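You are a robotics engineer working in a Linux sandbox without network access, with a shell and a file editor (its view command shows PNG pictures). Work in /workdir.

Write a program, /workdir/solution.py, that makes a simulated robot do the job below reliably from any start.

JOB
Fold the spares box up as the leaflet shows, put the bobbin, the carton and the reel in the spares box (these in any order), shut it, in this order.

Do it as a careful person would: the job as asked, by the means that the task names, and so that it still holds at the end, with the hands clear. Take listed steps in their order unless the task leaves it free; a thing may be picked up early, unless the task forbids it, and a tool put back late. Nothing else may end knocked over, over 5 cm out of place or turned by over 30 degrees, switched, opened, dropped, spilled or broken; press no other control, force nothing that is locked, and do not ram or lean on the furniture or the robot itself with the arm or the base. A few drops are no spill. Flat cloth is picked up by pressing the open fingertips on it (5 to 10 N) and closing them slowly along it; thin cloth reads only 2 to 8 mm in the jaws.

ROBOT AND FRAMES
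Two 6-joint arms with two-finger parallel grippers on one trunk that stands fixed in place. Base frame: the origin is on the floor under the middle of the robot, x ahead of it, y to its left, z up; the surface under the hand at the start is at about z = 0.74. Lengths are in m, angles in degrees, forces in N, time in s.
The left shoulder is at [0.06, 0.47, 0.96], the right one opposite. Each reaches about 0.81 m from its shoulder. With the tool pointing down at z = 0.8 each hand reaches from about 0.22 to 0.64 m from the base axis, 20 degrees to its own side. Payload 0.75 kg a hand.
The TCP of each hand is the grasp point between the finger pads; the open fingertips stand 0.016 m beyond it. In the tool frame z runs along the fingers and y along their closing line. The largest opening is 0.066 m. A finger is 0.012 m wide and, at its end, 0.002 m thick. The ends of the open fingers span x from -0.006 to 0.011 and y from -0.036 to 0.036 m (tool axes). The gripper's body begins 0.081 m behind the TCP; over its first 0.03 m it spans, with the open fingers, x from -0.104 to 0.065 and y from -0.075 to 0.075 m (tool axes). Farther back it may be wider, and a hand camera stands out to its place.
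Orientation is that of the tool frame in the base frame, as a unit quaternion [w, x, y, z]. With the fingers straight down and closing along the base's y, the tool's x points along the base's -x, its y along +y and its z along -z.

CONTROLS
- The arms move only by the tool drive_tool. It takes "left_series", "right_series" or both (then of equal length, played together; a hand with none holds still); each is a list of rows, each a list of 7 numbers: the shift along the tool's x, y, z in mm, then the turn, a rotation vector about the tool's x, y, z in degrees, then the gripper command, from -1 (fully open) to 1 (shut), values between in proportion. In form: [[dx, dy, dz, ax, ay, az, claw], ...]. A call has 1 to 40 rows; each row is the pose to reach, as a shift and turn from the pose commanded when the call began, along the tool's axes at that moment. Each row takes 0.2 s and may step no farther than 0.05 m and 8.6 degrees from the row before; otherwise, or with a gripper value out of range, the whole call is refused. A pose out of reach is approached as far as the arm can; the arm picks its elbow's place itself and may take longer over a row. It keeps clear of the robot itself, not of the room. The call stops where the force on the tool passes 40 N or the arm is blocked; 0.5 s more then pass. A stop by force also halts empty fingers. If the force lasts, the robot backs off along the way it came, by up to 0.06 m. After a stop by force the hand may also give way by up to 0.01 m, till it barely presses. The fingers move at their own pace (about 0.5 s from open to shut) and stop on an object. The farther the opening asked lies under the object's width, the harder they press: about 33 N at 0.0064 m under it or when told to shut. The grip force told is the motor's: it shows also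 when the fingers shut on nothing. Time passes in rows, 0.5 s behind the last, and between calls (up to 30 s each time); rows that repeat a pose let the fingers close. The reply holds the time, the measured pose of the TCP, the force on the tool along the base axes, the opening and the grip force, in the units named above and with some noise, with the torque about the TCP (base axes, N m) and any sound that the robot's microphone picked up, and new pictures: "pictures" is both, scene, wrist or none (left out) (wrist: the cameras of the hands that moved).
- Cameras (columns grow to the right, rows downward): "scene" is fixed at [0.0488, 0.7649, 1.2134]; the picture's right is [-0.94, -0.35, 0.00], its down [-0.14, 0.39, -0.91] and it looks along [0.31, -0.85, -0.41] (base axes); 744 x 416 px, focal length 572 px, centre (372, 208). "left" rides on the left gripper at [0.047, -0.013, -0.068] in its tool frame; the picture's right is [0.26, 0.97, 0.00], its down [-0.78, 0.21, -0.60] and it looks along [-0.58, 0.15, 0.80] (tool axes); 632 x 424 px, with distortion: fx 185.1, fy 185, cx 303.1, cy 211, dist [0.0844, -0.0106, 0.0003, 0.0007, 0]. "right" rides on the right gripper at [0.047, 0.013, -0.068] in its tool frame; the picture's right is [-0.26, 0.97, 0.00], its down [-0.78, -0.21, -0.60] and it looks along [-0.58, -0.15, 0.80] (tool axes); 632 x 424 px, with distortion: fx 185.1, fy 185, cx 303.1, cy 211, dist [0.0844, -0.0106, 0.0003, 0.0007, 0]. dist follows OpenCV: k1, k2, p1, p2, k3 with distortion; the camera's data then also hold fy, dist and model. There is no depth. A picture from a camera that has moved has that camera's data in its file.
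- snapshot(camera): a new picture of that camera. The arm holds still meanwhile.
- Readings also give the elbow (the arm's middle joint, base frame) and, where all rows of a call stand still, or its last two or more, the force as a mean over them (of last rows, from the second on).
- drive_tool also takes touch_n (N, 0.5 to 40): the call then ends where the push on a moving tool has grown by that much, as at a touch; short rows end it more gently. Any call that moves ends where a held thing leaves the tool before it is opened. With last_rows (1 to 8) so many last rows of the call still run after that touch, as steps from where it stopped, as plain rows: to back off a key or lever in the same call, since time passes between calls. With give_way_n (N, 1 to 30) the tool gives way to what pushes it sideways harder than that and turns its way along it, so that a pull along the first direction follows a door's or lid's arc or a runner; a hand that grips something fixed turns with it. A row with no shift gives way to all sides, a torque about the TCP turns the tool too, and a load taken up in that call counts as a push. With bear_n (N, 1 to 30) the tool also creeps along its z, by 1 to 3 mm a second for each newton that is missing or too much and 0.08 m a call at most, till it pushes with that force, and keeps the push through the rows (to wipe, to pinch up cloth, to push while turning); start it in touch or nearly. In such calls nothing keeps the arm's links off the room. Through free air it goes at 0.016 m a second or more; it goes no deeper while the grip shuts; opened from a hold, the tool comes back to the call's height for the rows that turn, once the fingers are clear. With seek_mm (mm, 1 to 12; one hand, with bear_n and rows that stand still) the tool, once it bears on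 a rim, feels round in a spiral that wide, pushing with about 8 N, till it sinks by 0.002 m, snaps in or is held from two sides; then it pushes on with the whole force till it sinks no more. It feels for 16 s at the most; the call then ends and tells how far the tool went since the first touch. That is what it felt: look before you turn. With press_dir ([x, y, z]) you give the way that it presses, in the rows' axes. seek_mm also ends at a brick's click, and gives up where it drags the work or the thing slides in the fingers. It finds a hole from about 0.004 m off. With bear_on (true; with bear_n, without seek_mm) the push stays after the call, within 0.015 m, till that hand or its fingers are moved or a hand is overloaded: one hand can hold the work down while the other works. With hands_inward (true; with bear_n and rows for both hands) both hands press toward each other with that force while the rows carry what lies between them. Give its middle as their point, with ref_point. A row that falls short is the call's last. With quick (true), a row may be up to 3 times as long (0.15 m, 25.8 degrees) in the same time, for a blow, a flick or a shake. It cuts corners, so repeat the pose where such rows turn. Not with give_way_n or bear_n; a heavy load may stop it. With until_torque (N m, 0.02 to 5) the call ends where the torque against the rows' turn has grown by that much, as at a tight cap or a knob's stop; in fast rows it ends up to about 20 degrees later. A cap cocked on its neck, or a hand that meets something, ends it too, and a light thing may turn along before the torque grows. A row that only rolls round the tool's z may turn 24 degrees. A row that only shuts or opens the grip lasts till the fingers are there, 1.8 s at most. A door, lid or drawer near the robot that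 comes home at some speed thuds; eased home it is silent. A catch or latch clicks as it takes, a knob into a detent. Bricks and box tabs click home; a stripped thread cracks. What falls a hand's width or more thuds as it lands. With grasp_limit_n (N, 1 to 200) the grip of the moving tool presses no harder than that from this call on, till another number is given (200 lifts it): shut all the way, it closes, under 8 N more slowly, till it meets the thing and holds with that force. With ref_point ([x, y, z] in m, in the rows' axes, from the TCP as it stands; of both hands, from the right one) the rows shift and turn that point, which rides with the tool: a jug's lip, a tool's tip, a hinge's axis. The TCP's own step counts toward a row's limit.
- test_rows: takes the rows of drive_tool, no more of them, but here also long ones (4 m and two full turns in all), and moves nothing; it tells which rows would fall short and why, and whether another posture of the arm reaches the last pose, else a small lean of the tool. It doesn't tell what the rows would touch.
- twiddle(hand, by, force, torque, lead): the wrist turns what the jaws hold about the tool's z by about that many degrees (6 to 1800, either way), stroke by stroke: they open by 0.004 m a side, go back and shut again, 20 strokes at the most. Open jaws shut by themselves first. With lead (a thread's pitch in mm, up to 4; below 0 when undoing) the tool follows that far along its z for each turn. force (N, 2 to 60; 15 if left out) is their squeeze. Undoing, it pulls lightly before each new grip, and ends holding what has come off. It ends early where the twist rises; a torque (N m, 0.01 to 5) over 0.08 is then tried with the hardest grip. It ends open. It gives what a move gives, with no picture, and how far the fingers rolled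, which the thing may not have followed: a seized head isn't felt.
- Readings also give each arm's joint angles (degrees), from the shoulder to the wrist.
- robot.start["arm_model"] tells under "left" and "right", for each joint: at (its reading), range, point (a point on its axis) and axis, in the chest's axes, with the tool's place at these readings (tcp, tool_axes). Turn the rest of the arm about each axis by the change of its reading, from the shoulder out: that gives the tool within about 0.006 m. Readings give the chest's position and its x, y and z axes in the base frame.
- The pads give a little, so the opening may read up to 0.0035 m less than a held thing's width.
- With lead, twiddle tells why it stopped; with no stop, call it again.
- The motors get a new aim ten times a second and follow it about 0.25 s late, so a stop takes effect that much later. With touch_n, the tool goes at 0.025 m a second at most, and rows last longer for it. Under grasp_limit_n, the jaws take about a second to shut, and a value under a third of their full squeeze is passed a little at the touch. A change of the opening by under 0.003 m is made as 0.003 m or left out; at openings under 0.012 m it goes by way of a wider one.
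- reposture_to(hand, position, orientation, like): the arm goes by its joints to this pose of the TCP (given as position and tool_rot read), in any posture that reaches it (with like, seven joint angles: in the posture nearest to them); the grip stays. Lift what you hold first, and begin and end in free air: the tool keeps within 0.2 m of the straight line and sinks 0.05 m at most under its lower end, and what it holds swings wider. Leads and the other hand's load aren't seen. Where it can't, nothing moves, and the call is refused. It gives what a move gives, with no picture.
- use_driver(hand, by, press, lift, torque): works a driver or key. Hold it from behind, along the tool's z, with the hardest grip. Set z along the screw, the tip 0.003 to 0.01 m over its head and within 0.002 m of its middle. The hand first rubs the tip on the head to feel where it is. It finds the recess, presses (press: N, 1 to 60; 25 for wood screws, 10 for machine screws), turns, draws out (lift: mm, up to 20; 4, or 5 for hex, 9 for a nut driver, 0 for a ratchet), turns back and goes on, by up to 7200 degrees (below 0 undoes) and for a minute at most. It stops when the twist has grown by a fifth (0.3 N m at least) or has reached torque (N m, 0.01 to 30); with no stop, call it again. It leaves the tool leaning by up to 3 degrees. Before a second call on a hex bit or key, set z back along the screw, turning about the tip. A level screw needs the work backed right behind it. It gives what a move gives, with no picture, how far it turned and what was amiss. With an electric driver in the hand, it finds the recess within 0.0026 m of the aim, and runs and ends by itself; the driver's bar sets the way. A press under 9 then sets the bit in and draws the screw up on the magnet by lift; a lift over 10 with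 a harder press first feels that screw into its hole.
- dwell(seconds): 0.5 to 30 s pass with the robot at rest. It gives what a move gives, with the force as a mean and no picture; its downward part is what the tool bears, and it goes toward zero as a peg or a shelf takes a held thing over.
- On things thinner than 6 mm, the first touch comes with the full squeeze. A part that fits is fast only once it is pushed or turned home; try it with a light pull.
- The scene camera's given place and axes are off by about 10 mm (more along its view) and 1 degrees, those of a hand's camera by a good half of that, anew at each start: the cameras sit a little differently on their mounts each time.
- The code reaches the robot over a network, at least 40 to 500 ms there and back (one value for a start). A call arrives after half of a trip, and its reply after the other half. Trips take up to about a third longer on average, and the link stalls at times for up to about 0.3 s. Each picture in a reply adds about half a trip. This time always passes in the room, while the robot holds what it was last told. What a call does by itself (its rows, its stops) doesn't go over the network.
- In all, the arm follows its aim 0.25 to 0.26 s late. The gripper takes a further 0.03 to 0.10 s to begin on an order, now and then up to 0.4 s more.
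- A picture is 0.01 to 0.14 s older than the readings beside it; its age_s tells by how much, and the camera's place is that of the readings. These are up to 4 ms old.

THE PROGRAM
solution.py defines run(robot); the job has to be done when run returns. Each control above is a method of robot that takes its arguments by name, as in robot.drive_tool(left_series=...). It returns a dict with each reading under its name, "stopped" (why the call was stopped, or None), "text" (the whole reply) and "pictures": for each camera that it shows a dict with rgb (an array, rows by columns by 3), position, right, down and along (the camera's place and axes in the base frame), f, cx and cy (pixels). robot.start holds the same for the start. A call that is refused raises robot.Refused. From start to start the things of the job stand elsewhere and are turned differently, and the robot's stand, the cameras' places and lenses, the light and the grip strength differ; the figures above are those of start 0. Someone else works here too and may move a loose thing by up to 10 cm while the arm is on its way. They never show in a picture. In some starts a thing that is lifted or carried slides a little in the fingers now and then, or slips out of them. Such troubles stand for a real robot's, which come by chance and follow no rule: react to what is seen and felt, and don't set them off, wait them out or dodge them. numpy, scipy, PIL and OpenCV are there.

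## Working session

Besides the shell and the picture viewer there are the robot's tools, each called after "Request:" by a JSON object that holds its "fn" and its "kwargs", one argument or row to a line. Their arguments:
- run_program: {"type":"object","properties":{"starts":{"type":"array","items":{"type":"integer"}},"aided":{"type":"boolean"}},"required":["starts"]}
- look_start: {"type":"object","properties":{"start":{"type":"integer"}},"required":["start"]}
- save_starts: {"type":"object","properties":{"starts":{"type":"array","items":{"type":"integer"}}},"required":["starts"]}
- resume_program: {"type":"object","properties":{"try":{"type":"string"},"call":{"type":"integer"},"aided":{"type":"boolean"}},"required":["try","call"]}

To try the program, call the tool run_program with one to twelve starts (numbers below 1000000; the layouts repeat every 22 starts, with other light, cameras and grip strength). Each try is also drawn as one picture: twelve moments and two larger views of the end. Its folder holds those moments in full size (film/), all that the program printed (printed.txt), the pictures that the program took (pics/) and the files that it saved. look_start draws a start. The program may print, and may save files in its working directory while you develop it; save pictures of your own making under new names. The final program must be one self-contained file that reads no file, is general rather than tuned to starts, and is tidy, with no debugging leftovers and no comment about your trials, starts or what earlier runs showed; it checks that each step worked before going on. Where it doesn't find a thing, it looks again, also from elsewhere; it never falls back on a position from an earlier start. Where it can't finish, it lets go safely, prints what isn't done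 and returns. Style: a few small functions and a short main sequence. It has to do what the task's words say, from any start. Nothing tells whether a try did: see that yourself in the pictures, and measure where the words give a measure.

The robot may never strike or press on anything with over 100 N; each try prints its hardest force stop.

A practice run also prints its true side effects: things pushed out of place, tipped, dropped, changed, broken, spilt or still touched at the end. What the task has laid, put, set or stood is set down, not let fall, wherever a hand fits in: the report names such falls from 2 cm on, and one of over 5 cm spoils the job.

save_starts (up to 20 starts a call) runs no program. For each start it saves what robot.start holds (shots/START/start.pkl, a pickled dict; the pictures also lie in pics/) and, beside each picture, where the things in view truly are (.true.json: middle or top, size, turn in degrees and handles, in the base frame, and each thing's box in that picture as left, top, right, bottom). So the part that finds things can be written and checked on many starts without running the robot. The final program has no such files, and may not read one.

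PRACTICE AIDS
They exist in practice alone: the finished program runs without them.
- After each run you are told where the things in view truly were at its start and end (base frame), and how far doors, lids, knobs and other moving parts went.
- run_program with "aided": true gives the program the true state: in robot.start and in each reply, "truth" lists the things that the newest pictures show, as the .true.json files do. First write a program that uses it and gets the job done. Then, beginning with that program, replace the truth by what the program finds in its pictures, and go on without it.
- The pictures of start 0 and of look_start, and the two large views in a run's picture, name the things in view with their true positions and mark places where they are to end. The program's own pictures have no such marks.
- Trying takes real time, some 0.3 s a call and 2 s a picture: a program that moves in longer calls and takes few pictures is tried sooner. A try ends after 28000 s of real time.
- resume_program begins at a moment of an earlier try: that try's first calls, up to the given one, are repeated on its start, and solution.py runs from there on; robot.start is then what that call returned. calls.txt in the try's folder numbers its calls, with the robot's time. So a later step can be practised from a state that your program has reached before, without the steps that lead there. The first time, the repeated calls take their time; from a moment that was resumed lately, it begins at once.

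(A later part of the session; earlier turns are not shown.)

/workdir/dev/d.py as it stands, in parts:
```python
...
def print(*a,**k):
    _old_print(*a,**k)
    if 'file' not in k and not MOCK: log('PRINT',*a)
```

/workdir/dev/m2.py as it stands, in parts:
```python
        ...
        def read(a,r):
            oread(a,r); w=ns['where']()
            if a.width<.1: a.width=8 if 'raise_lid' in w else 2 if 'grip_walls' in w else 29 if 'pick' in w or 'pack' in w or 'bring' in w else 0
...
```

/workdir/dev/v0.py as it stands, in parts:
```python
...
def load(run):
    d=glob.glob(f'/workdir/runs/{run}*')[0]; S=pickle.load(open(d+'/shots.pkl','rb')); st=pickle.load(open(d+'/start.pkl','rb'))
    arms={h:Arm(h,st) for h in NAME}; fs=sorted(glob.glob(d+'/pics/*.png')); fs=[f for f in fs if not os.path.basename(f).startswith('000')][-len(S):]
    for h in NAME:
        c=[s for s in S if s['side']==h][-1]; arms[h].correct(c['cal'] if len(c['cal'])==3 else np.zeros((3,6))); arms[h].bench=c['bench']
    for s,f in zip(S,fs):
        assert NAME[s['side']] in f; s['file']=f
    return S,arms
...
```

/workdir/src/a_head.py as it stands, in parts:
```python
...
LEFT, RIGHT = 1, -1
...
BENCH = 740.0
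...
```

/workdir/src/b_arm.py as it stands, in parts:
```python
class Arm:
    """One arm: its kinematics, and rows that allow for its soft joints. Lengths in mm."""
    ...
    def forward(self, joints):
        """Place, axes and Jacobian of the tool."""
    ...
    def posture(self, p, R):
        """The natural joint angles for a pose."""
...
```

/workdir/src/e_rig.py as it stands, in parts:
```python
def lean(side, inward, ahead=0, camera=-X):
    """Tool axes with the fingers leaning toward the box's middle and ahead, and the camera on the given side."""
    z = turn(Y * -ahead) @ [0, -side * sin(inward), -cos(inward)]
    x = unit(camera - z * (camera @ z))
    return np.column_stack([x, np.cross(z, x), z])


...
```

```bash
cd /workdir && for r in 005 006 007 008 009 010 011 012; do echo "## $r"; cut -c1-110 runs/${r}_start20/printed.txt | grep -v "fly\|^ " | head -14; done 2>/dev/null | head -110
```

```text
## 005
[55. 31. 80.  0. 69. 55.] True
right t=3.5 r p=[342.3 -71.6 886.9] err=[2.3809 0.5627 6.9   ] aerr=[ 0.5 -0.1  0.2] F=[1.0, 1.1, 2.8] w=0.065
[50. 26. 94. 30. 40. 29.] True
right t=5.2 r p=[346.3 -33.2 868.8] err=[ -1.2515  -0.3024 -11.2   ] aerr=[-1.2  0.8  0.2] F=[4.4, 5.1, -2.4] 
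[50. 26. 94. 30. 40. 74.] True
right t=7.4 r p=[347.  -33.9 868.8] err=[ -0.5515  -1.0024 -11.2   ] aerr=[-1.1  0.8  0.3] F=[3.3, 4.5, -2.3] 
[ 49.  25.  96.  40.  37. 111.] True
right t=9.6 r p=[347.5 -22.8 879.7] err=[ -1.9596   0.2814 -10.3   ] aerr=[-1.   0.8  0.4] F=[4.3, 5.6, -1.8] 
[ 40.  33.  82.  38.  46. 108.] True
right t=11.2 r p=[425.6 -40.6 896.1] err=[-2.3897 -2.2539  6.1   ] aerr=[ 0.2  0.2 -0.2] F=[-7.1, -4.9, 0.8] w
[ 56.  24. 104.  45.  28. 109.] True
right t=12.9 r p=[290.4 -12.8 849.2] err=[ -0.1619  -1.1672 -10.8   ] aerr=[-1.1  0.6  0.3] F=[4.8, 5.4, -2.0]
[ 56.  32. 106.  61.  22.  93.] True
right t=14.2 r p=[292.7  -7.8 806.2] err=[2.1381 3.8328 6.2   ] aerr=[ 0.4 -0.2  0. ] F=[0.9, -1.1, 2.5] w=0.0
## 006
-35.35533905932738 12.727922061357859
1  t=2.5 | l p=[-0.2 39.5 70.3] e=[-0.2  1.5 -3.6] a=0.6 F=[-3.9, 3.5, 2.2] w=0 | r p=[  -2.7 -120.9   86. ] e
2 press20 t=4.2 | l p=[ 1.6 37.1 32.6] e=[ 1.6 -0.9 -1.2] a=0.3 F=[0.5, -1.3, 1.8] w=0 | box [-1.  0.  1.] -10
3 press5 t=5.4 | l p=[-0.7 38.4 17.9] e=[-0.7  0.4 -1. ] a=0.4 F=[-3.8, 5.0, 5.0] w=0 | box [-1. -1.  1.] -101
4 press-5 t=6.7 | l p=[ 2.8 34.4 17.4] e=[ 2.8 -3.6  8.5] a=1.1 F=[-6.6, 8.7, 14.1] w=0 | box [ 3. -4.  1.] -1
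5 press-15 t=7.9 | l p=[ 7.7 30.3 17. ] e=[ 7.7 -7.7 18.2] a=2.1 F=[-7.1, 10.4, 20.5] w=0 | box [ 8. -8.  1.] 
6 press-25 t=9.2 | l p=[10.5 27.3 17.1] e=[ 10.5 -10.7  28.3] a=2.9 F=[-9.8, 14.8, 27.9] w=0 | box [ 11. -12. 
7 press-35 t=10.5 | l p=[13.1 23.2 19.6] e=[ 13.1 -14.8  40.8] a=4.0 F=[-0.7, -0.1, 0.6] w=0 | box [ 14. -14. 
8 down t=11.6 | r p=[  -0.9 -120.5   51.3] e=[-0.9 -1.2  5.9] a=0.8 F=[-3.3, -3.6, 3.4] w=66 | box [ 14. -14. 
9 down t=12.4 | r p=[   1.3 -117.1   43.4] e=[1.3 2.1 8. ] a=1.3 F=[-3.2, -3.8, 2.9] w=66 | box [ 14. -14.   2
10 down t=13.3 | r p=[   1.3 -116.6   37.8] e=[1.3 2.7 7.4] a=1.2 F=[-2.3, -3.0, 2.8] w=66 | box [ 14. -14.   
11 in t=14.1 | r p=[  -0.8 -105.9   38.7] e=[-0.8  3.4  6.3] a=0.8 F=[-3.5, -3.8, 1.5] w=66 | box [ 14. -14.  
12 in t=15.1 | r p=[ -0.7 -99.5  38.4] e=[-0.7  2.8  6. ] a=0.8 F=[-2.1, -3.7, 3.1] w=66 | box [ 14. -14.   1.
13 in t=16.0 | r p=[ -0.5 -92.1  38.1] e=[-0.5  3.2  5.8] a=0.6 F=[-3.6, -3.9, 2.8] w=66 | box [ 14. -14.   1.
## 007
1  t=2.5 | l p=[-0.1 39.5 70.5] e=[-0.1  1.5 -3.4] a=0.6 F=[-3.9, 3.6, 2.2] w=0 | r p=[  -2.3 -120.6   85.6] e
2 down t=3.9 | l p=[-0.7 38.4 18. ] e=[-0.7  0.4  0.1] a=0.3 F=[-4.0, 5.0, 3.8] w=0 | box [-1. -1.  1.] -101 0
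3 press5 t=5.2 | l p=[ 0.4 37.5 17.4] e=[ 0.4 -0.5 -0.4] a=0.2 F=[-1.1, 4.0, 12.4] w=0 | box [ 0. -1.  1.] -10
4 press10 t=6.4 | l p=[ 0.4 37.5 17.4] e=[ 0.4 -0.5 -0.5] a=0.2 F=[2.0, 0.2, 16.9] w=0 | box [ 0. -1.  1.] -10
5 press15 t=7.7 | l p=[ 0.4 37.5 17.2] e=[ 0.4 -0.5 -0.6] a=0.2 F=[4.8, -1.6, 24.2] w=0 | box [ 0. -1.  1.] -1
6 down t=8.9 | r p=[  -0.2 -121.4   45.9] e=[-0.2 -2.1  0.5] a=0.5 F=[-3.7, -2.7, 2.9] w=66 | box [ 0. -1.  1.
7 down t=9.8 | r p=[   0.5 -120.5   35. ] e=[ 0.5 -1.3 -0.4] a=0.3 F=[-3.0, -2.0, 2.3] w=66 | box [ 0. -1.  1.
8 in t=10.7 | r p=[  -1.9 -111.    36.1] e=[-1.9 -1.7  0.8] a=0.7 F=[-1.9, -3.5, 2.9] w=66 | box [ 0. -1.  1.]
9 in t=11.5 | r p=[  -2.1 -110.1   35.7] e=[-2.1 -0.9  0.4] a=0.7 F=[-6.3, -10.5, 5.1] w=66 | box [ 0. -1.  1.
10 in t=12.4 | r p=[  -1.9 -110.    35.7] e=[-1.9 -0.7  0.4] a=0.8 F=[-9.3, -16.3, 9.0] w=66 | box [ 0. -1.  1
11 in t=13.2 | r p=[  -1.6 -109.7   35.6] e=[-1.6 -0.5  0.3] a=0.8 F=[-12.5, -19.5, 12.5] w=66 | box [ 0. -0. 
12 in t=14.1 | r p=[  -1.1 -109.6   35.5] e=[-1.1 -0.3  0.1] a=0.6 F=[-12.8, -21.3, 12.1] w=66 | box [ 1. -0. 
13 arc5 t=15.1 | r p=[  -0.2 -109.1   35.7] e=[-0.2 -1.  -3.5] a=0.9 F=[-5.5, -17.3, -2.6] w=66 | box [ 1. -0.
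14 arc10 t=15.9 | r p=[   0.5 -108.7   36.6] e=[ 0.5 -1.1 -6.5] a=0.8 F=[-3.8, -12.7, -4.7] w=66 | box [1. 1. 
## 008
1  t=3.9 | l p=[ 3.5 59.3 16.2] e=[ 3.5  0.1 -0.9] a=0.4 F=[-3.0, 3.1, 19.8] w=0 | r p=[  -3.  -117.3   73.6] 
2 down t=5.1 | r p=[  -0.9 -118.5   33. ] e=[-0.9 -3.5 -1.4] a=1.0 F=[-5.5, -6.8, 7.2] w=66 | box [ 0. -0.  1.
3 in t=6.4 | r p=[  -2.8 -100.9   38.5] e=[-2.8  5.6  3.5] a=0.6 F=[-3.3, -4.3, 0.7] w=66 | box [ 0. -0.  1.] 
4 arc5 t=7.2 | r p=[ -2.  -98.8  45.1] e=[-2.   7.3  6.2] a=0.9 F=[0.7, -0.6, -2.2] w=66 | box [ 0. -0.  1.] -
5 arc10 t=8.1 | r p=[ -1.4 -97.7  49.7] e=[-1.4  7.9  6.9] a=1.1 F=[1.0, 0.8, -3.6] w=66 | box [ 0. -0.  1.] -
6 arc15 t=9.0 | r p=[ -1.5 -97.2  54. ] e=[-1.5  7.6  7.4] a=1.1 F=[1.6, 0.8, -4.6] w=66 | box [ 0. -0.  1.] -
7 arc20 t=9.9 | r p=[ -2.4 -97.3  56.1] e=[-2.4  6.3  5.8] a=0.8 F=[0.8, -0.8, -3.9] w=66 | box [ 0. -0.  1.] 
8 arc30 t=10.8 | r p=[ -2.9 -96.2  61.9] e=[-2.9  4.1  4.4] a=0.3 F=[-0.3, -0.4, -3.4] w=66 | box [ 0. -0.  1.
9 arc40 t=11.7 | r p=[ -3.  -92.7  67.1] e=[-3.   3.1  3.2] a=0.5 F=[0.3, -0.3, -3.5] w=66 | box [ 0. -0.  1.]
10 arc50 t=12.6 | r p=[ -1.3 -87.6  71.3] e=[-1.3  2.6  1.8] a=0.4 F=[-0.4, -1.5, -3.5] w=66 | box [ 0. -0.  1
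11 back t=13.7 | r p=[   0.8 -119.2   70.6] e=[0.8 0.8 2.1] a=0.2 F=[4.1, 4.0, -4.1] w=66 | box [ 0. -0.  1.] 
12 wait t=15.6 | r p=[   0.4 -120.4   70.8] e=[ 0.4 -0.4  2.4] a=0.3 F=[2.9, 4.2, -2.8] w=66 | box [ 0. -0.  1
13 down t=17.1 | r p=[   1.7 -137.9   17.4] e=[1.7 0.9 1.8] a=0.2 F=[-2.7, -3.8, 2.8] w=0 | box [ 0. -0.  1.] 
14 fold60 t=19.6 | r p=[   1.4 -102.4   48. ] e=[1.4 0.7 1.8] a=0.3 F=[0.0, -1.0, -3.0] w=0 | box [ 0. -0.  1.
## 009
1  t=3.9 | l p=[ 3.5 59.3 16.2] e=[ 3.5  0.1 -0.9] a=0.4 F=[-3.0, 3.1, 19.8] w=0 | r p=[  -3.  -117.3   73.6] 
2 down t=5.1 | r p=[  -1.  -119.    32.8] e=[-1.  -4.  -0.7] a=0.8 F=[-8.4, -10.0, 12.7] w=66 | box [ 0. -0.  
3 in t=6.4 | r p=[   0.1 -107.    32.9] e=[ 0.1 -0.5 -0.6] a=0.5 F=[-5.0, -14.2, 8.3] w=66 | box [ 0. -0.  1.]
4 arc0 t=7.2 | r p=[   0.5 -106.3   33.1] e=[ 0.5  0.  -0.4] a=0.4 F=[-4.5, -14.8, 6.1] w=66 | box [-0.  0.  1
5 arc5 t=8.2 | r p=[  -1.4 -101.6   43.4] e=[-1.4  4.6  6. ] a=0.7 F=[1.3, 1.6, -3.3] w=66 | box [-0.  0.  1.]
6 arc10 t=9.1 | r p=[  -1.7 -101.3   45.5] e=[-1.7  4.3  4.3] a=0.6 F=[-0.6, -0.2, -3.5] w=66 | box [-0.  0.  
7 arc15 t=9.9 | r p=[  -2.1 -100.3   49.3] e=[-2.1  4.4  4.2] a=0.7 F=[-0.1, -0.8, -3.3] w=66 | box [-0.  0.  
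8 arc20 t=10.8 | r p=[ -3.2 -99.6  53.2] e=[-3.2  4.   4.4] a=0.6 F=[0.6, -1.0, -3.6] w=66 | box [-0.  0.  1.]
9 arc30 t=11.6 | r p=[ -3.7 -96.8  58. ] e=[-3.7  3.5  2.1] a=0.1 F=[-0.5, -1.1, -3.8] w=66 | box [-0.  0.  1.
10 arc40 t=12.5 | r p=[ -3.3 -93.5  61.2] e=[-3.3  2.3 -1.2] a=0.2 F=[0.1, -1.1, -2.8] w=66 | box [-0.  0.  1.
11 arc50 t=13.3 | r p=[ -2.6 -88.6  65. ] e=[-2.6  1.6 -3. ] a=0.5 F=[-0.7, -0.9, -2.8] w=66 | box [-0.  0.  1
## 010
1  t=3.8 | l p=[ 3.5 59.4 16.2] e=[ 3.5  0.2 -0.9] a=0.3 F=[-1.5, 2.5, 20.3] w=0 | box [-1. -1.  1.] -101 0 {}
2 down t=6.9 | r p=[  -1.6 -100.8   20.8] e=[-1.6 -2.6 -0.6] a=0.3 F=[0.6, -0.1, 5.8] w=66 | box [-1. -1.  1.]
3 in t=8.2 | r p=[ -0.2 -90.3  22. ] e=[-0.2  1.5  0.5] a=0.3 F=[-6.2, -13.5, 3.0] w=66 | box [ 0. -0.  1.] -1
4 arc0 t=9.0 | r p=[ -0.1 -90.3  22. ] e=[-0.1  1.3  0.5] a=0.5 F=[-4.8, -11.0, 2.3] w=66 | box [ 0. -0.  1.] 
5 arc4 t=9.9 | r p=[ -0.1 -90.3  22.2] e=[-0.1  1.2 -2.5] a=0.5 F=[-2.4, -7.8, -2.7] w=66 | box [ 0. -0.  1.] 
6 arc8 t=10.7 | r p=[ -0.3 -90.2  24.4] e=[-0.3  1.  -3.4] a=0.4 F=[2.2, -3.8, -4.8] w=66 | box [ 0. -0.  1.] 
7 arc15 t=11.6 | r p=[ -2.4 -84.1  35.9] e=[-2.4  6.   2.7] a=0.8 F=[-1.3, -0.8, -3.4] w=66 | box [ 0. -0.  1.
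8 arc25 t=12.5 | r p=[ -3.3 -82.4  40.5] e=[-3.3  4.9 -0. ] a=0.8 F=[-0.6, -0.1, -3.7] w=66 | box [ 0. -0.  1.
9 arc35 t=13.3 | r p=[ -3.8 -80.5  46.3] e=[-3.8  3.  -1. ] a=0.3 F=[-0.3, -1.6, -4.7] w=66 | box [ 0. -0.  1.
10 down t=14.8 | r p=[  -0.6 -104.1   26.3] e=[-0.6 -1.7 -0.1] a=0.5 F=[-1.5, -1.9, 10.4] w=66 | box [ 0. -0. 
11 in t=16.0 | r p=[  0.4 -94.7  26.2] e=[ 0.4  1.3 -0.1] a=0.4 F=[-2.2, -9.7, 5.4] w=66 | box [ 0. -0.  1.] -
12 arc0 t=16.9 | r p=[  0.4 -94.5  26.2] e=[ 0.4  1.2 -0.1] a=0.4 F=[-6.2, -13.4, 0.8] w=66 | box [ 0. -0.  1.
13 arc4 t=17.8 | r p=[  0.4 -94.6  26.3] e=[ 0.4  1.1 -3.2] a=0.3 F=[-1.3, -6.7, -2.8] w=66 | box [ 0. -0.  1.
14 arc8 t=18.6 | r p=[  0.5 -94.6  28.9] e=[ 0.5  0.7 -3.6] a=0.4 F=[-0.8, -5.7, -5.4] w=66 | box [ 0. -0.  1.
## 011
1  t=3.8 | l p=[ 2.7 58.6 16.2] e=[ 2.7 -0.5 -0.9] a=0.2 F=[-2.6, 1.9, 18.5] w=0 | box [-1. -1.  1.] -101 0 {}
2 down t=6.7 | r p=[  -1.6 -106.7   28.1] e=[-1.6 -1.9 -0.3] a=0.4 F=[-1.1, -3.7, 8.4] w=66 | box [-1. -1.  1.
3 in t=8.2 | r p=[ -0.  -97.2  28.9] e=[-0.   1.2  0.4] a=0.5 F=[-5.7, -16.4, 2.7] w=66 | box [ 0. -0.  1.] -1
4 arc0 t=9.0 | r p=[  0.1 -96.9  28.9] e=[0.1 1.3 0.4] a=0.4 F=[-4.5, -16.0, 1.8] w=66 | box [-0.  0.  1.] -10
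5 arc4 t=9.9 | r p=[  0.3 -96.8  28.9] e=[ 0.3  1.2 -2.6] a=0.4 F=[-2.9, -12.4, -3.9] w=66 | box [-0.  0.  1.]
6 arc8 t=10.8 | r p=[  0.3 -96.5  32.7] e=[ 0.3  1.2 -2. ] a=0.6 F=[0.5, -10.6, -4.8] w=66 | box [-0.  0.  1.]
7 arc12 t=11.6 | r p=[  0.7 -95.8  37.1] e=[ 0.7  1.4 -0.7] a=0.1 F=[-0.1, -9.7, -5.4] w=66 | box [-0.  0.  1.
8 arc16 t=12.5 | r p=[ -3.4 -87.1  48.6] e=[-3.4  9.3  7.8] a=1.4 F=[-0.6, 0.0, -2.9] w=66 | box [-0.  0.  1.]
9 arc20 t=13.3 | r p=[ -3.2 -84.8  54.8] e=[-3.2 10.7 11. ] a=1.8 F=[0.2, 0.7, -4.4] w=66 | box [-0.  0.  1.] 
10 arc25 t=14.2 | r p=[ -4.2 -83.8  57.4] e=[-4.2 10.1  9.9] a=1.7 F=[-0.7, -1.3, -4.3] w=66 | box [-0.  0.  1
11 arc30 t=15.1 | r p=[ -2.9 -81.   60.2] e=[-2.9 11.1  9.3] a=1.9 F=[-1.6, -1.0, -4.0] w=66 | box [-0.  0.  1
12 arc35 t=15.9 | r p=[ -2.6 -80.3  61.5] e=[-2.6  9.7  7.2] a=1.8 F=[-0.6, -0.4, -4.2] w=66 | box [-0.  0.  1
13 arc45 t=16.8 | r p=[ -2.4 -76.9  66.4] e=[-2.4  8.   6.1] a=1.4 F=[-0.4, -0.3, -3.8] w=66 | box [-0.  0.  1
14 down t=18.2 | r p=[   0.5 -107.5   28.2] e=[ 0.5 -2.7 -0.2] a=0.4 F=[0.6, 0.3, 6.9] w=66 | box [-0.  0.  1.
## 012
1  t=3.8 | l p=[ 2.7 58.6 16.2] e=[ 2.7 -0.5 -0.9] a=0.2 F=[-2.6, 1.9, 18.5] w=0 | box [-1. -1.  1.] -101 0 {}
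2 down t=6.7 | r p=[  -1.2 -106.    30.7] e=[-1.2  1.5  0.4] a=0.1 F=[-2.9, -4.7, 2.6] w=66 | box [-1. -1.  1.
3 in t=8.2 | r p=[  -0.7 -100.2   30.4] e=[-0.7  0.7  0. ] a=0.3 F=[-6.9, -13.4, 4.6] w=66 | box [ 0. -0.  1.]
4 arc t=9.5 | r p=[  0.3 -82.5  67.6] e=[0.3 5.  5.4] a=0.8 F=[-0.3, -0.2, -3.0] w=66 | box [ 0. -0.  1.] -101
5 down t=10.9 | r p=[  -1.3 -108.2   32.2] e=[-1.3 -0.8  1.9] a=0.3 F=[-2.1, -3.5, 3.1] w=66 | box [ 0. -0.  1
6 in t=12.6 | r p=[ -2.4 -90.1  39.2] e=[-2.4 10.8  8.8] a=1.3 F=[-3.4, -3.2, 2.9] w=66 | box [ 0. -0.  1.] -1
7 arc t=13.8 | r p=[ -0.2 -82.4  69.2] e=[-0.2  5.2  7. ] a=1.1 F=[-0.4, -0.8, -3.9] w=66 | box [ 0. -0.  1.] 
```

```bash
cd /workdir && for f in e4 e5 e6 e13 e14; do echo "#### $f"; cut -c1-200 dev/$f.py | head -32; done; for r in 028 029 030 031 032 033; do echo "## $r"; cut -c1-110 runs/${r}_start20/printed.txt | grep -v "fly\|^ " | head -12; done
```

```text
#### e4
DQ={'right':np.array([1.06,.29,.19,-2.72,-1.47,0]),'left':np.array([-.27,-.18,.41,.55,-.1,0])}
def cs(a): return np.cos(np.radians(a)),np.sin(np.radians(a))
def run(robot):
    A=Arms2(robot,DQ); A.o=np.array([.360,.0255,.74]); A.B=rot(Z,-11+.44)
    RL=A.T(-90,35,90)
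    tip=(0,-33,16)
    A.go(left=[(A.at((0,50,40),RL),RL,1),(A.at((0,50,4),RL),RL,1),(None,None,1,(0,0,-18))],hold=1)
    for tilt,f in ((30,10),(30,16),(45,16)):
        RR=A.T(90,tilt,-90)
        A.go(right=[(A.at((0,-135,30),RR,tip),RR,-1,(0,0,0)),(A.at((0,-128,10),RR,tip),RR),(A.at((0,-128,0),RR,tip),RR,None,(0,0,-2))],tag='down')
        A.go(right=[(A.at((0,-121.5,0),RR,tip),RR),(None,None,None,(0,f,-2))],tag='in')
        A.go(right=[(A.at((0,-76.3-45*cs(a)[0],45*cs(a)[1]),RR,tip),RR,None,(0,ff,2)) for a,ff in ((15,f),(30,f*.7),(45,f*.4))],tag='arc')
        if angles(A.r)['right side']>20: break
    A.go(right=[(A.at((0,-135,35),RR,tip),RR,None,(0,0,0))],tag='back')
    A.go(right=[(None,)],hold=5,tag='wait')
    if angles(A.r)['right side']<4: return
    RC=A.T(90,45,-90)
    for goal in (40,60,90,110,130):
        A.go(right=[(A.at((0,-135,30),RC,tip),RC),(A.at((0,-130,0),RC,tip),RC,None,(0,0,-1))],tag='down')
        path=[(A.at((0,-112,0),RC,tip),RC)]+[(A.at((0,-76.3-36*cs(a)[0]-1.5*cs(a)[1],1.5+36*cs(a)[1]),RC,tip),RC,None,(0,2*cs(a)[1],2*cs(a)[0])) for a in range(10,goal+1,10)]
        A.go(right=path,tag='fold%d'%goal,hold=2)
        A.go(right=[(A.at((0,-76.3-36*cs(a)[0],1.5+36*cs(a)[1]),RC,tip),RC,None,(0,0,0)) for a in range(goal-10,max(goal-50,10),-10)]+[(A.at((0,-135,30),RC,tip),RC)],tag='back')
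        A.go(right=[(None,)],hold=10,tag='wait')
    A.go(right=[(None,)],hold=39,tag='wait')
    A.go(right=[(None,)],hold=39,tag='wait',pictures='wrist')
    A.save()
#### e5
DQ={'right':np.array([1.06,.29,.19,-2.72,-1.47,0]),'left':np.array([-.27,-.18,.41,.55,-.1,0])}
def cs(a): return np.cos(np.radians(a)),np.sin(np.radians(a))
def run(robot):
    A=Arms2(robot,DQ); A.o=np.array([.361,.0255,.74]); A.B=rot(Z,-11+.44)
    L=pickle.load(open('/workdir/runs/012_start20/log.pkl','rb'))[31]
    A.cmd=L[2]; A.aim=L[3]
    tip=(0,-33,16)
    RC=A.T(90,35,-90)
    def P(a): return A.at((0,-76.3-33*cs(a)[0]-1.5*cs(a)[1],1.5+33*cs(a)[1]-1.5*cs(a)[0]),RC,tip)
    A.go(right=[(P(45),RC,-1)])
    for goal,wait in ((130,0),(130,30),(145,0),(160,0),(175,0),(175,30)):
        path=[(P(a),RC,None,(0,2*cs(a)[1],2*cs(a)[0])) for a in range(goal-75,goal+1,15)]
        A.go(right=path,tag='fold%d'%goal,hold=2)
        if wait: robot.dwell(seconds=wait); A.go(right=[(None,)],tag='held')
        A.go(right=[(P(a),RC,None,(0,0,0)) for a in range(goal-15,40,-15)],tag='back',hold=4)
    A.go(right=[(None,)],tag='wait',pictures='wrist')
    A.save()
#### e6
RESUME=''
def hold(g,s,u=0,v=40,press=18):
    R=lean(s,35)
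    g.move({s:[g.at((u,s*v,70),R,0),g.at((u,s*v,10),R,0),g.at((u,s*v,3),R,0),g.at((u,s*v,3),R,0,force=(0,0,-press))]},hold=1,tag='hold')
def up(g,s,z=70):
    a=g.arms[s]; p,R,_=a.forward(a.aim); tip=p+16*R[:,2]
    g.move({s:[(p+Z*max(0,BENCH+z-tip[2]),R,a.gap,np.zeros(3))]},tag='up')
def side(g,s):
    for tilt,f,press in ((40,12,6),(45,16,6),(30,16,6)):
        R=lean(s,tilt); W=lambda v,z,F=(0,0,0):g.at((0,s*v,z),R,WIDE,s,F)
        g.move({s:[W(129,50),W(129,8),W(129,1),W(129,1,(0,0,-press))]},tag='down')
        g.move({s:[W(121.5,1,(0,-s*4,-press)),W(121.5,1,(0,-s*f,-press/2))]},tag='in')
        g.move({s:[W(76.3+45*cos(a),1+45*sin(a),(0,-s*f*k,2)) for a,k in ((15,1),(30,.8),(45,.4))]},tag='flick')
        g.move({s:[W(132,45)]},tag='back')
        if angles(g.r)[NAME[s]+' side']>5: break
    R=lean(s,42)
    arc=lambda a,F=2:W(76.3+33*cos(a)+1.5*sin(a),1.5+33*sin(a)-1.5*cos(a),(0,-s*F*sin(a),F*cos(a)))
    g.move({s:[W(129,10),W(129,1,(0,0,-3)),W(112,1,(0,-s*2,-2))]+[arc(a) for a in range(15,136,15)]},tag='fold',hold=2)
    g.wait(30)
    g.move({s:[arc(a,0) for a in range(120,50,-15)]+[W(105,70)]},tag='release')
def ear(g,s,e):
    R=lean(s,8,-18 if e<0 else 0)
    def W(u,vin,vout=94,z=24): return g.at((e*u,s*vin,z),R,max(0,vout-vin),-s)
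    g.move({s:[W(97,98,z=70),W(97,98)]},tag='ear0')
    g.move({s:[W(97,80),W(90,60),W(78,47),W(63,42),W(50,46)]},pace=12,tag='ear1')
    g.move({s:[W(42,60,88),W(40,72,82),W(40,77,77)]},pace=12,hold=2,tag='pinch')
    g.move({s:[W(40,60,90),W(40,60,90,70)]},tag='ear off')
def run(robot):
    g=Rig(robot)
    s=RIGHT; R=lean(s,0)
    g.move({s:[g.at((20,0,60),R,WIDE),g.at((20,0,8),R,WIDE),g.at((20,0,3),R,WIDE,force=(0,0,-14))],LEFT:[g.at((0,170,150),lean(LEFT,20),0)]},tag='press')
    g.o=np.array([330,20,BENCH]); g.B=np.eye(3)
#### e13
RESUME='029_start20'
def hk(g,s,a,b,gap=WIDE,F=(0,0,0),back=0,deep=33,up=0):
    t=a+b; R=lean(s,33,0,s*Y)
    E=np.array([66.6+45.4*cos(a)+123*cos(t),0,1.5+45.4*sin(a)+123*sin(t)])
    k=max(t,90); tip=E-deep*np.array([cos(k),0,sin(k)])+2*np.array([sin(k),0,-cos(k)])
    return g.at(tip+X*back+Z*up,R,gap,int(np.sign(R[0,1])),F)
def run(robot):
    g=Rig(robot); s=RIGHT
    R=lean(-s,20,12)
    fly(g,{-s:g.at((-64,-s*45,80),R,0)})
    g.move({-s:[g.at((-64,-s*45,52),R,0),g.at((-64,-s*45,48),R,0,force=(0,0,-14))]},hold=1,tag='pin')
    fly(g,{s:hk(g,s,4,24,back=10,up=90)},z=120)
    g.move({s:[hk(g,s,4,24,back=10,deep=25),hk(g,s,8,24,deep=25),hk(g,s,15,27,deep=30)]},pace=15,tag='hook')
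    for ab in ((25,30),(35,37),(45,45),(55,52),(65,58),(73,64)):
        g.move({s:[hk(g,s,*ab)]},pace=12,tag='hook')
    for ab in ((80,68),(85,72),(88,78),(90,84)):
        g.move({s:[hk(g,s,*ab,gap=24)]},pace=8,tag='shut',pictures='scene')
    g.move({s:[hk(g,s,90,90,24),hk(g,s,90,90,24,(0,0,-12))]},pace=8,tag='press',hold=4,pictures='both')
    g.move({s:[hk(g,s,90,90,24,(-5,0,-12),back=-3)]},pace=8,tag='drag',hold=4,pictures='both')
    for up in (0,10,25,90): g.move({s:[hk(g,s,90,90,24,up=up)]},pace=10,tag='off',pictures='scene')
    g.wait(3)
#### e14
RESUME='031_start20'
def run(robot):
    g=Rig(robot); s=RIGHT
    def W(u,z,gap=0,A=0,F=(0,0,0)):
        R=lean(s,30,A,s*Y); return g.at((u,0,z),R,gap,int(np.sign(R[0,1])),F)
    g.move({s:[W(-20,190),W(168,190),W(168,100)]},tag='round')
    for p in ((130,100),(110,95),(98,80,0,-5),(90,60,0,-10),(80,42,0,-12),(70,36,0,-12)):
        g.move({s:[W(*p)]},pace=10,tag='push',pictures='both')
    for gap in (20,40,55,66):
        g.move({s:[W(68,36,gap,-14,(-4,0,0))]},pace=10,tag='spread',pictures='scene')
    g.move({s:[W(68,36,66,-10,(-4,0,-8))]},pace=10,tag='press',hold=4,pictures='both')
    g.move({s:[W(68,36,66,-8,(-4,0,-18))]},pace=10,tag='press',hold=4,pictures='both')
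    g.wait(3)
    for p in ((68,36,66,-12),(72,44,66,-12),(76,60,66,-12),(90,120,66,0)): g.move({s:[W(*p)]},pace=10,tag='off',pictures='both')
    g.wait(3)
## 028
2 hold l e=[-1  0  0] F=[-4  6 28] w=0  
3 L5 f7 in r e=[-2  1  0] F=[ -3 -13   3] w=66  
4     rise r e=[-2  2 -2] F=[-1 -7 -6] w=66 RS=6 
5  r e=[-2  1  1] F=[ 3  8 -3] w=66 RS=1 
6 L5 f12 in r e=[-2  2 -1] F=[ -5 -19   4] w=66  
7     rise r e=[-2  2 -7] F=[ 1 -9 -6] w=66  
8  r e=[ 1 -1 -3] F=[ 2  7 -3] w=66  
9 L5 f18 in r e=[-1  2 -1] F=[ -3 -21   5] w=66  
10     rise r e=[-1  2 -6] F=[ -1 -18  -6] w=66  
11  r e=[ 1  1 -3] F=[ 2  6 -4] w=66  
12 L16 f7 in r e=[-1  1  0] F=[ -3 -11   5] w=66  
13     rise r e=[-1  1 -3] F=[-1 -8 -6] w=66 RS=4 
## 029
72 seat r e=[2 0 0] F=[ 1 -1 21] w=0 WT=88 IW=91 
73 up r e=[ 1 -1 -1] F=[ 0  0 -3] w=0  
75 carry l e=[ 3 -1  1] F=[ 4 -6  0] w=2 box [5 0] 1 tilt0  
76 off l e=[-4 -2 -1] F=[ 0  1 -4] w=30 box [5 0] 1 tilt0  
78 hold l e=[ 4 -1  3] F=[-8  7 21] w=0  
IK! right [ 33.  68.  42.  38.  61. -72.]
IK! right [ 33.  68.  42.  38.  61. -72.]
79 down r e=[1 0 2] F=[-11 -10  14] w=45  
80 in r e=[0 0 2] F=[17  2  4] w=47  
81 flick r e=[ 3 -2  2] F=[18  4 -1] w=48 LF=36 
82 back r e=[-2 -1 -2] F=[-11  -6   2] w=46 LF=13 
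83 lift r e=[ 1 -1 -1] F=[11  5 -2] w=47 LF=78 
## 030
146 pin l e=[-1  2  2] F=[-2  3 21] w=0  
147 up r e=[3 1 5] F=[-1  0 -4] w=0  
149 hook r e=[ 0  0 -6] F=[10  7 -2] w=66 lid=35 BW=7 
150 hook r e=[ 1  0 -6] F=[ 8  6 -2] w=66 lid=43 BW=12 
151 hook r e=[ 0 -1 -4] F=[ 8  6 -2] w=66 box [1 0] 0 tilt1 lid=56 BW=17 
152 hook r e=[ 0 -3 -3] F=[ 8  7 -2] w=66 box [ 0 -1] -0 tilt3 lid=73 FW=91 BW=21 
153 hook r e=[ 2 -3 -2] F=[ 7  5 -2] w=66 box [ 0 -1] -0 tilt4 lid=86 RBE=86 LBE=86 BW=24 
154 hook r e=[ 7 -3  4] F=[8 3 1] w=66 box [ 0 -2] -1 tilt4 lid=83 LBE=130 RBE=132 
155 hook r e=[ 3 -1  2] F=[ 5  5 -1] w=66 box [ 0 -2] -1 tilt3 FW=89 lid=86 RLW=116 LLW=118 LBE=145 RBE=148 
156 shut r e=[0 0 1] F=[-3 -3  4] w=24 box [ 0 -2] -1 tilt1 lid=99 LBE=154 
157 shut r e=[1 0 2] F=[3 1 4] w=24 box [ 0 -2] -1 tilt1 lid=103 LBE=161 
158 shut r e=[ 1 -1  2] F=[2 1 3] w=24 box [ 0 -2] -0 tilt1 lid=108 RLW=110 LLW=111 RBE=170 LBE=170 
## 031
167 round r e=[ 0 -1  0] F=[0 1 3] w=0 LF=112 WT=88 lid=69 FW=89 IW=91 RLW=100 LS=89 LLW=101 RBE=103 BW=11 LBE
168 shut r e=[-3  0 -1] F=[ 6  5 -2] w=0 LF=104 lid=64 RS=89 
169 shut r e=[-2  0 -2] F=[ 6  6 -1] w=0  
170 shut r e=[ 0 -1 -1] F=[ 5  6 -2] w=0  
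171 shut r e=[1 0 3] F=[2 2 2] w=0  
172 shut r e=[ 0 -2 -1] F=[2 1 2] w=0  
173 shut r e=[ 0 -1  0] F=[0 1 2] w=0  
174 shut r e=[-1 -1 -1] F=[2 1 2] w=0  
175 shut r e=[-1 -1  0] F=[1 1 2] w=0  
176 press r e=[ -5  -9 -14] F=[0 1 2] w=0  
177 drag r e=[-12  -8 -17] F=[2 2 0] w=0  
178 off r e=[ -3  -3 -10] F=[-2 -3 -1] w=0  
## 032
183 round r e=[ 1 -2 -5] F=[-2 -2  2] w=0 LF=104 WT=88 lid=64 FW=89 IW=91 LS=89 RLW=100 LLW=101 LBE=103 BW=11 
184 push r e=[-1 -1 -5] F=[ 9  6 -2] w=0 lid=73 BW=20 RS=89 
185 push r e=[ 0 -1 -3] F=[ 7  6 -2] w=0 lid=81 BW=22 
186 push r e=[0 1 1] F=[-6 -5  1] w=0 lid=85 
187 push r e=[5 0 5] F=[-5 -5  3] w=0 lid=88 
188 push r e=[15  0 15] F=[10  1  9] w=0 BW=27 RBE=122 LBE=120 
189 push r e=[6 0 7] F=[10  4  2] w=0 lid=124 BW=32 LLW=110 LBE=168 
190 spread r e=[5 1 9] F=[11  3  2] w=20 lid=121 BW=44 LBE=172 
191 spread r e=[ 5  1 10] F=[10  4  2] w=40 lid=118 BW=49 
192 spread r e=[4 1 9] F=[8 3 1] w=55 LLW=112 
193 spread r e=[4 1 9] F=[8 3 2] w=66  
194 press r e=[ 2  2 10] F=[ 8  3 10] w=66 RLW=122 LLW=122 
## 033
146 hold r e=[-2  1  1] F=[ 2  5 21] w=0 box [ 0 -1] 0 tilt2  
147 ear l e=[-1 -1  0] F=[ 5 -7 -2] w=0 box [ 0 -1] 0 tilt2 LBE=172 RLW=100 
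148 off l e=[ 1  2 -3] F=[-1  1 -3] w=0 box [ 0 -1] -0 tilt1 LBE=96 
149 up r e=[-2  1  1] F=[ 0 -1 -4] w=0 box [-4 -8] 1 tilt0  
152 hold l e=[-2 -1  1] F=[ 1 -4 18] w=0 box [-8  3] -3 tilt0  
153 ear r e=[ 1  0 -1] F=[ 4  7 -2] w=0 RBE=166 
154 off r e=[ 4  1 -3] F=[-1  0 -3] w=0 RBE=94 
155 up l e=[ 0 -1  0] F=[ 0  2 -4] w=0 box [-3  6] 0 tilt0 BW=6 
158 grip l e=[-1 -1 -1] F=[ 1 -2  5] w=2 r e=[-1  2  2] F=[-2 -5  2] w=2  
159 carry l e=[-1 -1  0] F=[ 2 -8 -5] w=2 r e=[0 2 2] F=[ 1  9 -3] w=2  
160 tilt l e=[ 1 -1  1] F=[-9  9  2] w=2 r e=[ 4 -1  1] F=[-5 -7  3] w=2 box [42  0] -1 tilt66 LBE=94 RBE=92 B
161 dwell l e=[ 2 -1  0] F=[-5  4  3] w=2 r e=[ 4 -1  1] F=[-2 -4  2] w=2 box [42  0] -1 tilt66  
```

```bash
cd /workdir && cat > dev/t14.py <<'E'
exec(open('dev/v0.py').read()); exec(open('src/e_rig.py').read())
st=pickle.load(open('shots/20/start.pkl','rb')); a=Arm(LEFT,st)
for p,R in (((310,140,0),lean(1,42)),((310,140,0),lean(1,30)),((440,130,0),lean(1,42)),((520,80,0),lean(1,42)),((340,80,0),lean(1,30))):
    q=a.posture(np.array(p)+Z*BENCH-R@[0,33,16],R); J=a.forward(q)[2][:3]; C=J@np.diag(1/a.STIFFNESS)@J.T
    print(p,q.round(),'\nC mm/N',C.round(2).tolist(),'\nK',np.linalg.inv(C).round(2).tolist())
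E
python3 dev/t14.py
```

```text
(310, 140, 0) [ 40.  29. 125.  98.  31. -50.] 
C mm/N [[1.23, 0.25, 0.38], [0.25, 0.72, -0.45], [0.38, -0.45, 0.89]] 
K [[1.48, -1.3, -1.29], [-1.3, 3.15, 2.14], [-1.29, 2.14, 2.76]]
(310, 140, 0) [ 45.  28. 120.  65.  23. -14.] 
C mm/N [[1.25, 0.24, 0.39], [0.24, 0.74, -0.45], [0.39, -0.45, 0.88]] 
K [[1.41, -1.19, -1.22], [-1.19, 2.94, 2.02], [-1.22, 2.02, 2.7]]
(440, 130, 0) [ 30.  41.  98.  68.  39. -24.] 
C mm/N [[1.34, 0.58, 0.54], [0.58, 1.1, -0.43], [0.54, -0.43, 1.31]] 
K [[1.93, -1.52, -1.3], [-1.52, 2.24, 1.37], [-1.3, 1.37, 1.75]]
(520, 80, 0) [30. 55. 67. 52. 47. -3.] 
C mm/N [[1.48, 0.92, 0.61], [0.92, 1.51, -0.51], [0.61, -0.51, 1.85]] 
K [[2.41, -1.91, -1.32], [-1.91, 2.25, 1.25], [-1.32, 1.25, 1.32]]
(340, 80, 0) [ 48.  35. 104.  50.  26.   6.] 
C mm/N [[1.47, 0.39, 0.44], [0.39, 0.85, -0.53], [0.44, -0.53, 1.18]] 
K [[1.35, -1.29, -1.08], [-1.29, 2.88, 1.77], [-1.08, 1.77, 2.04]]
```

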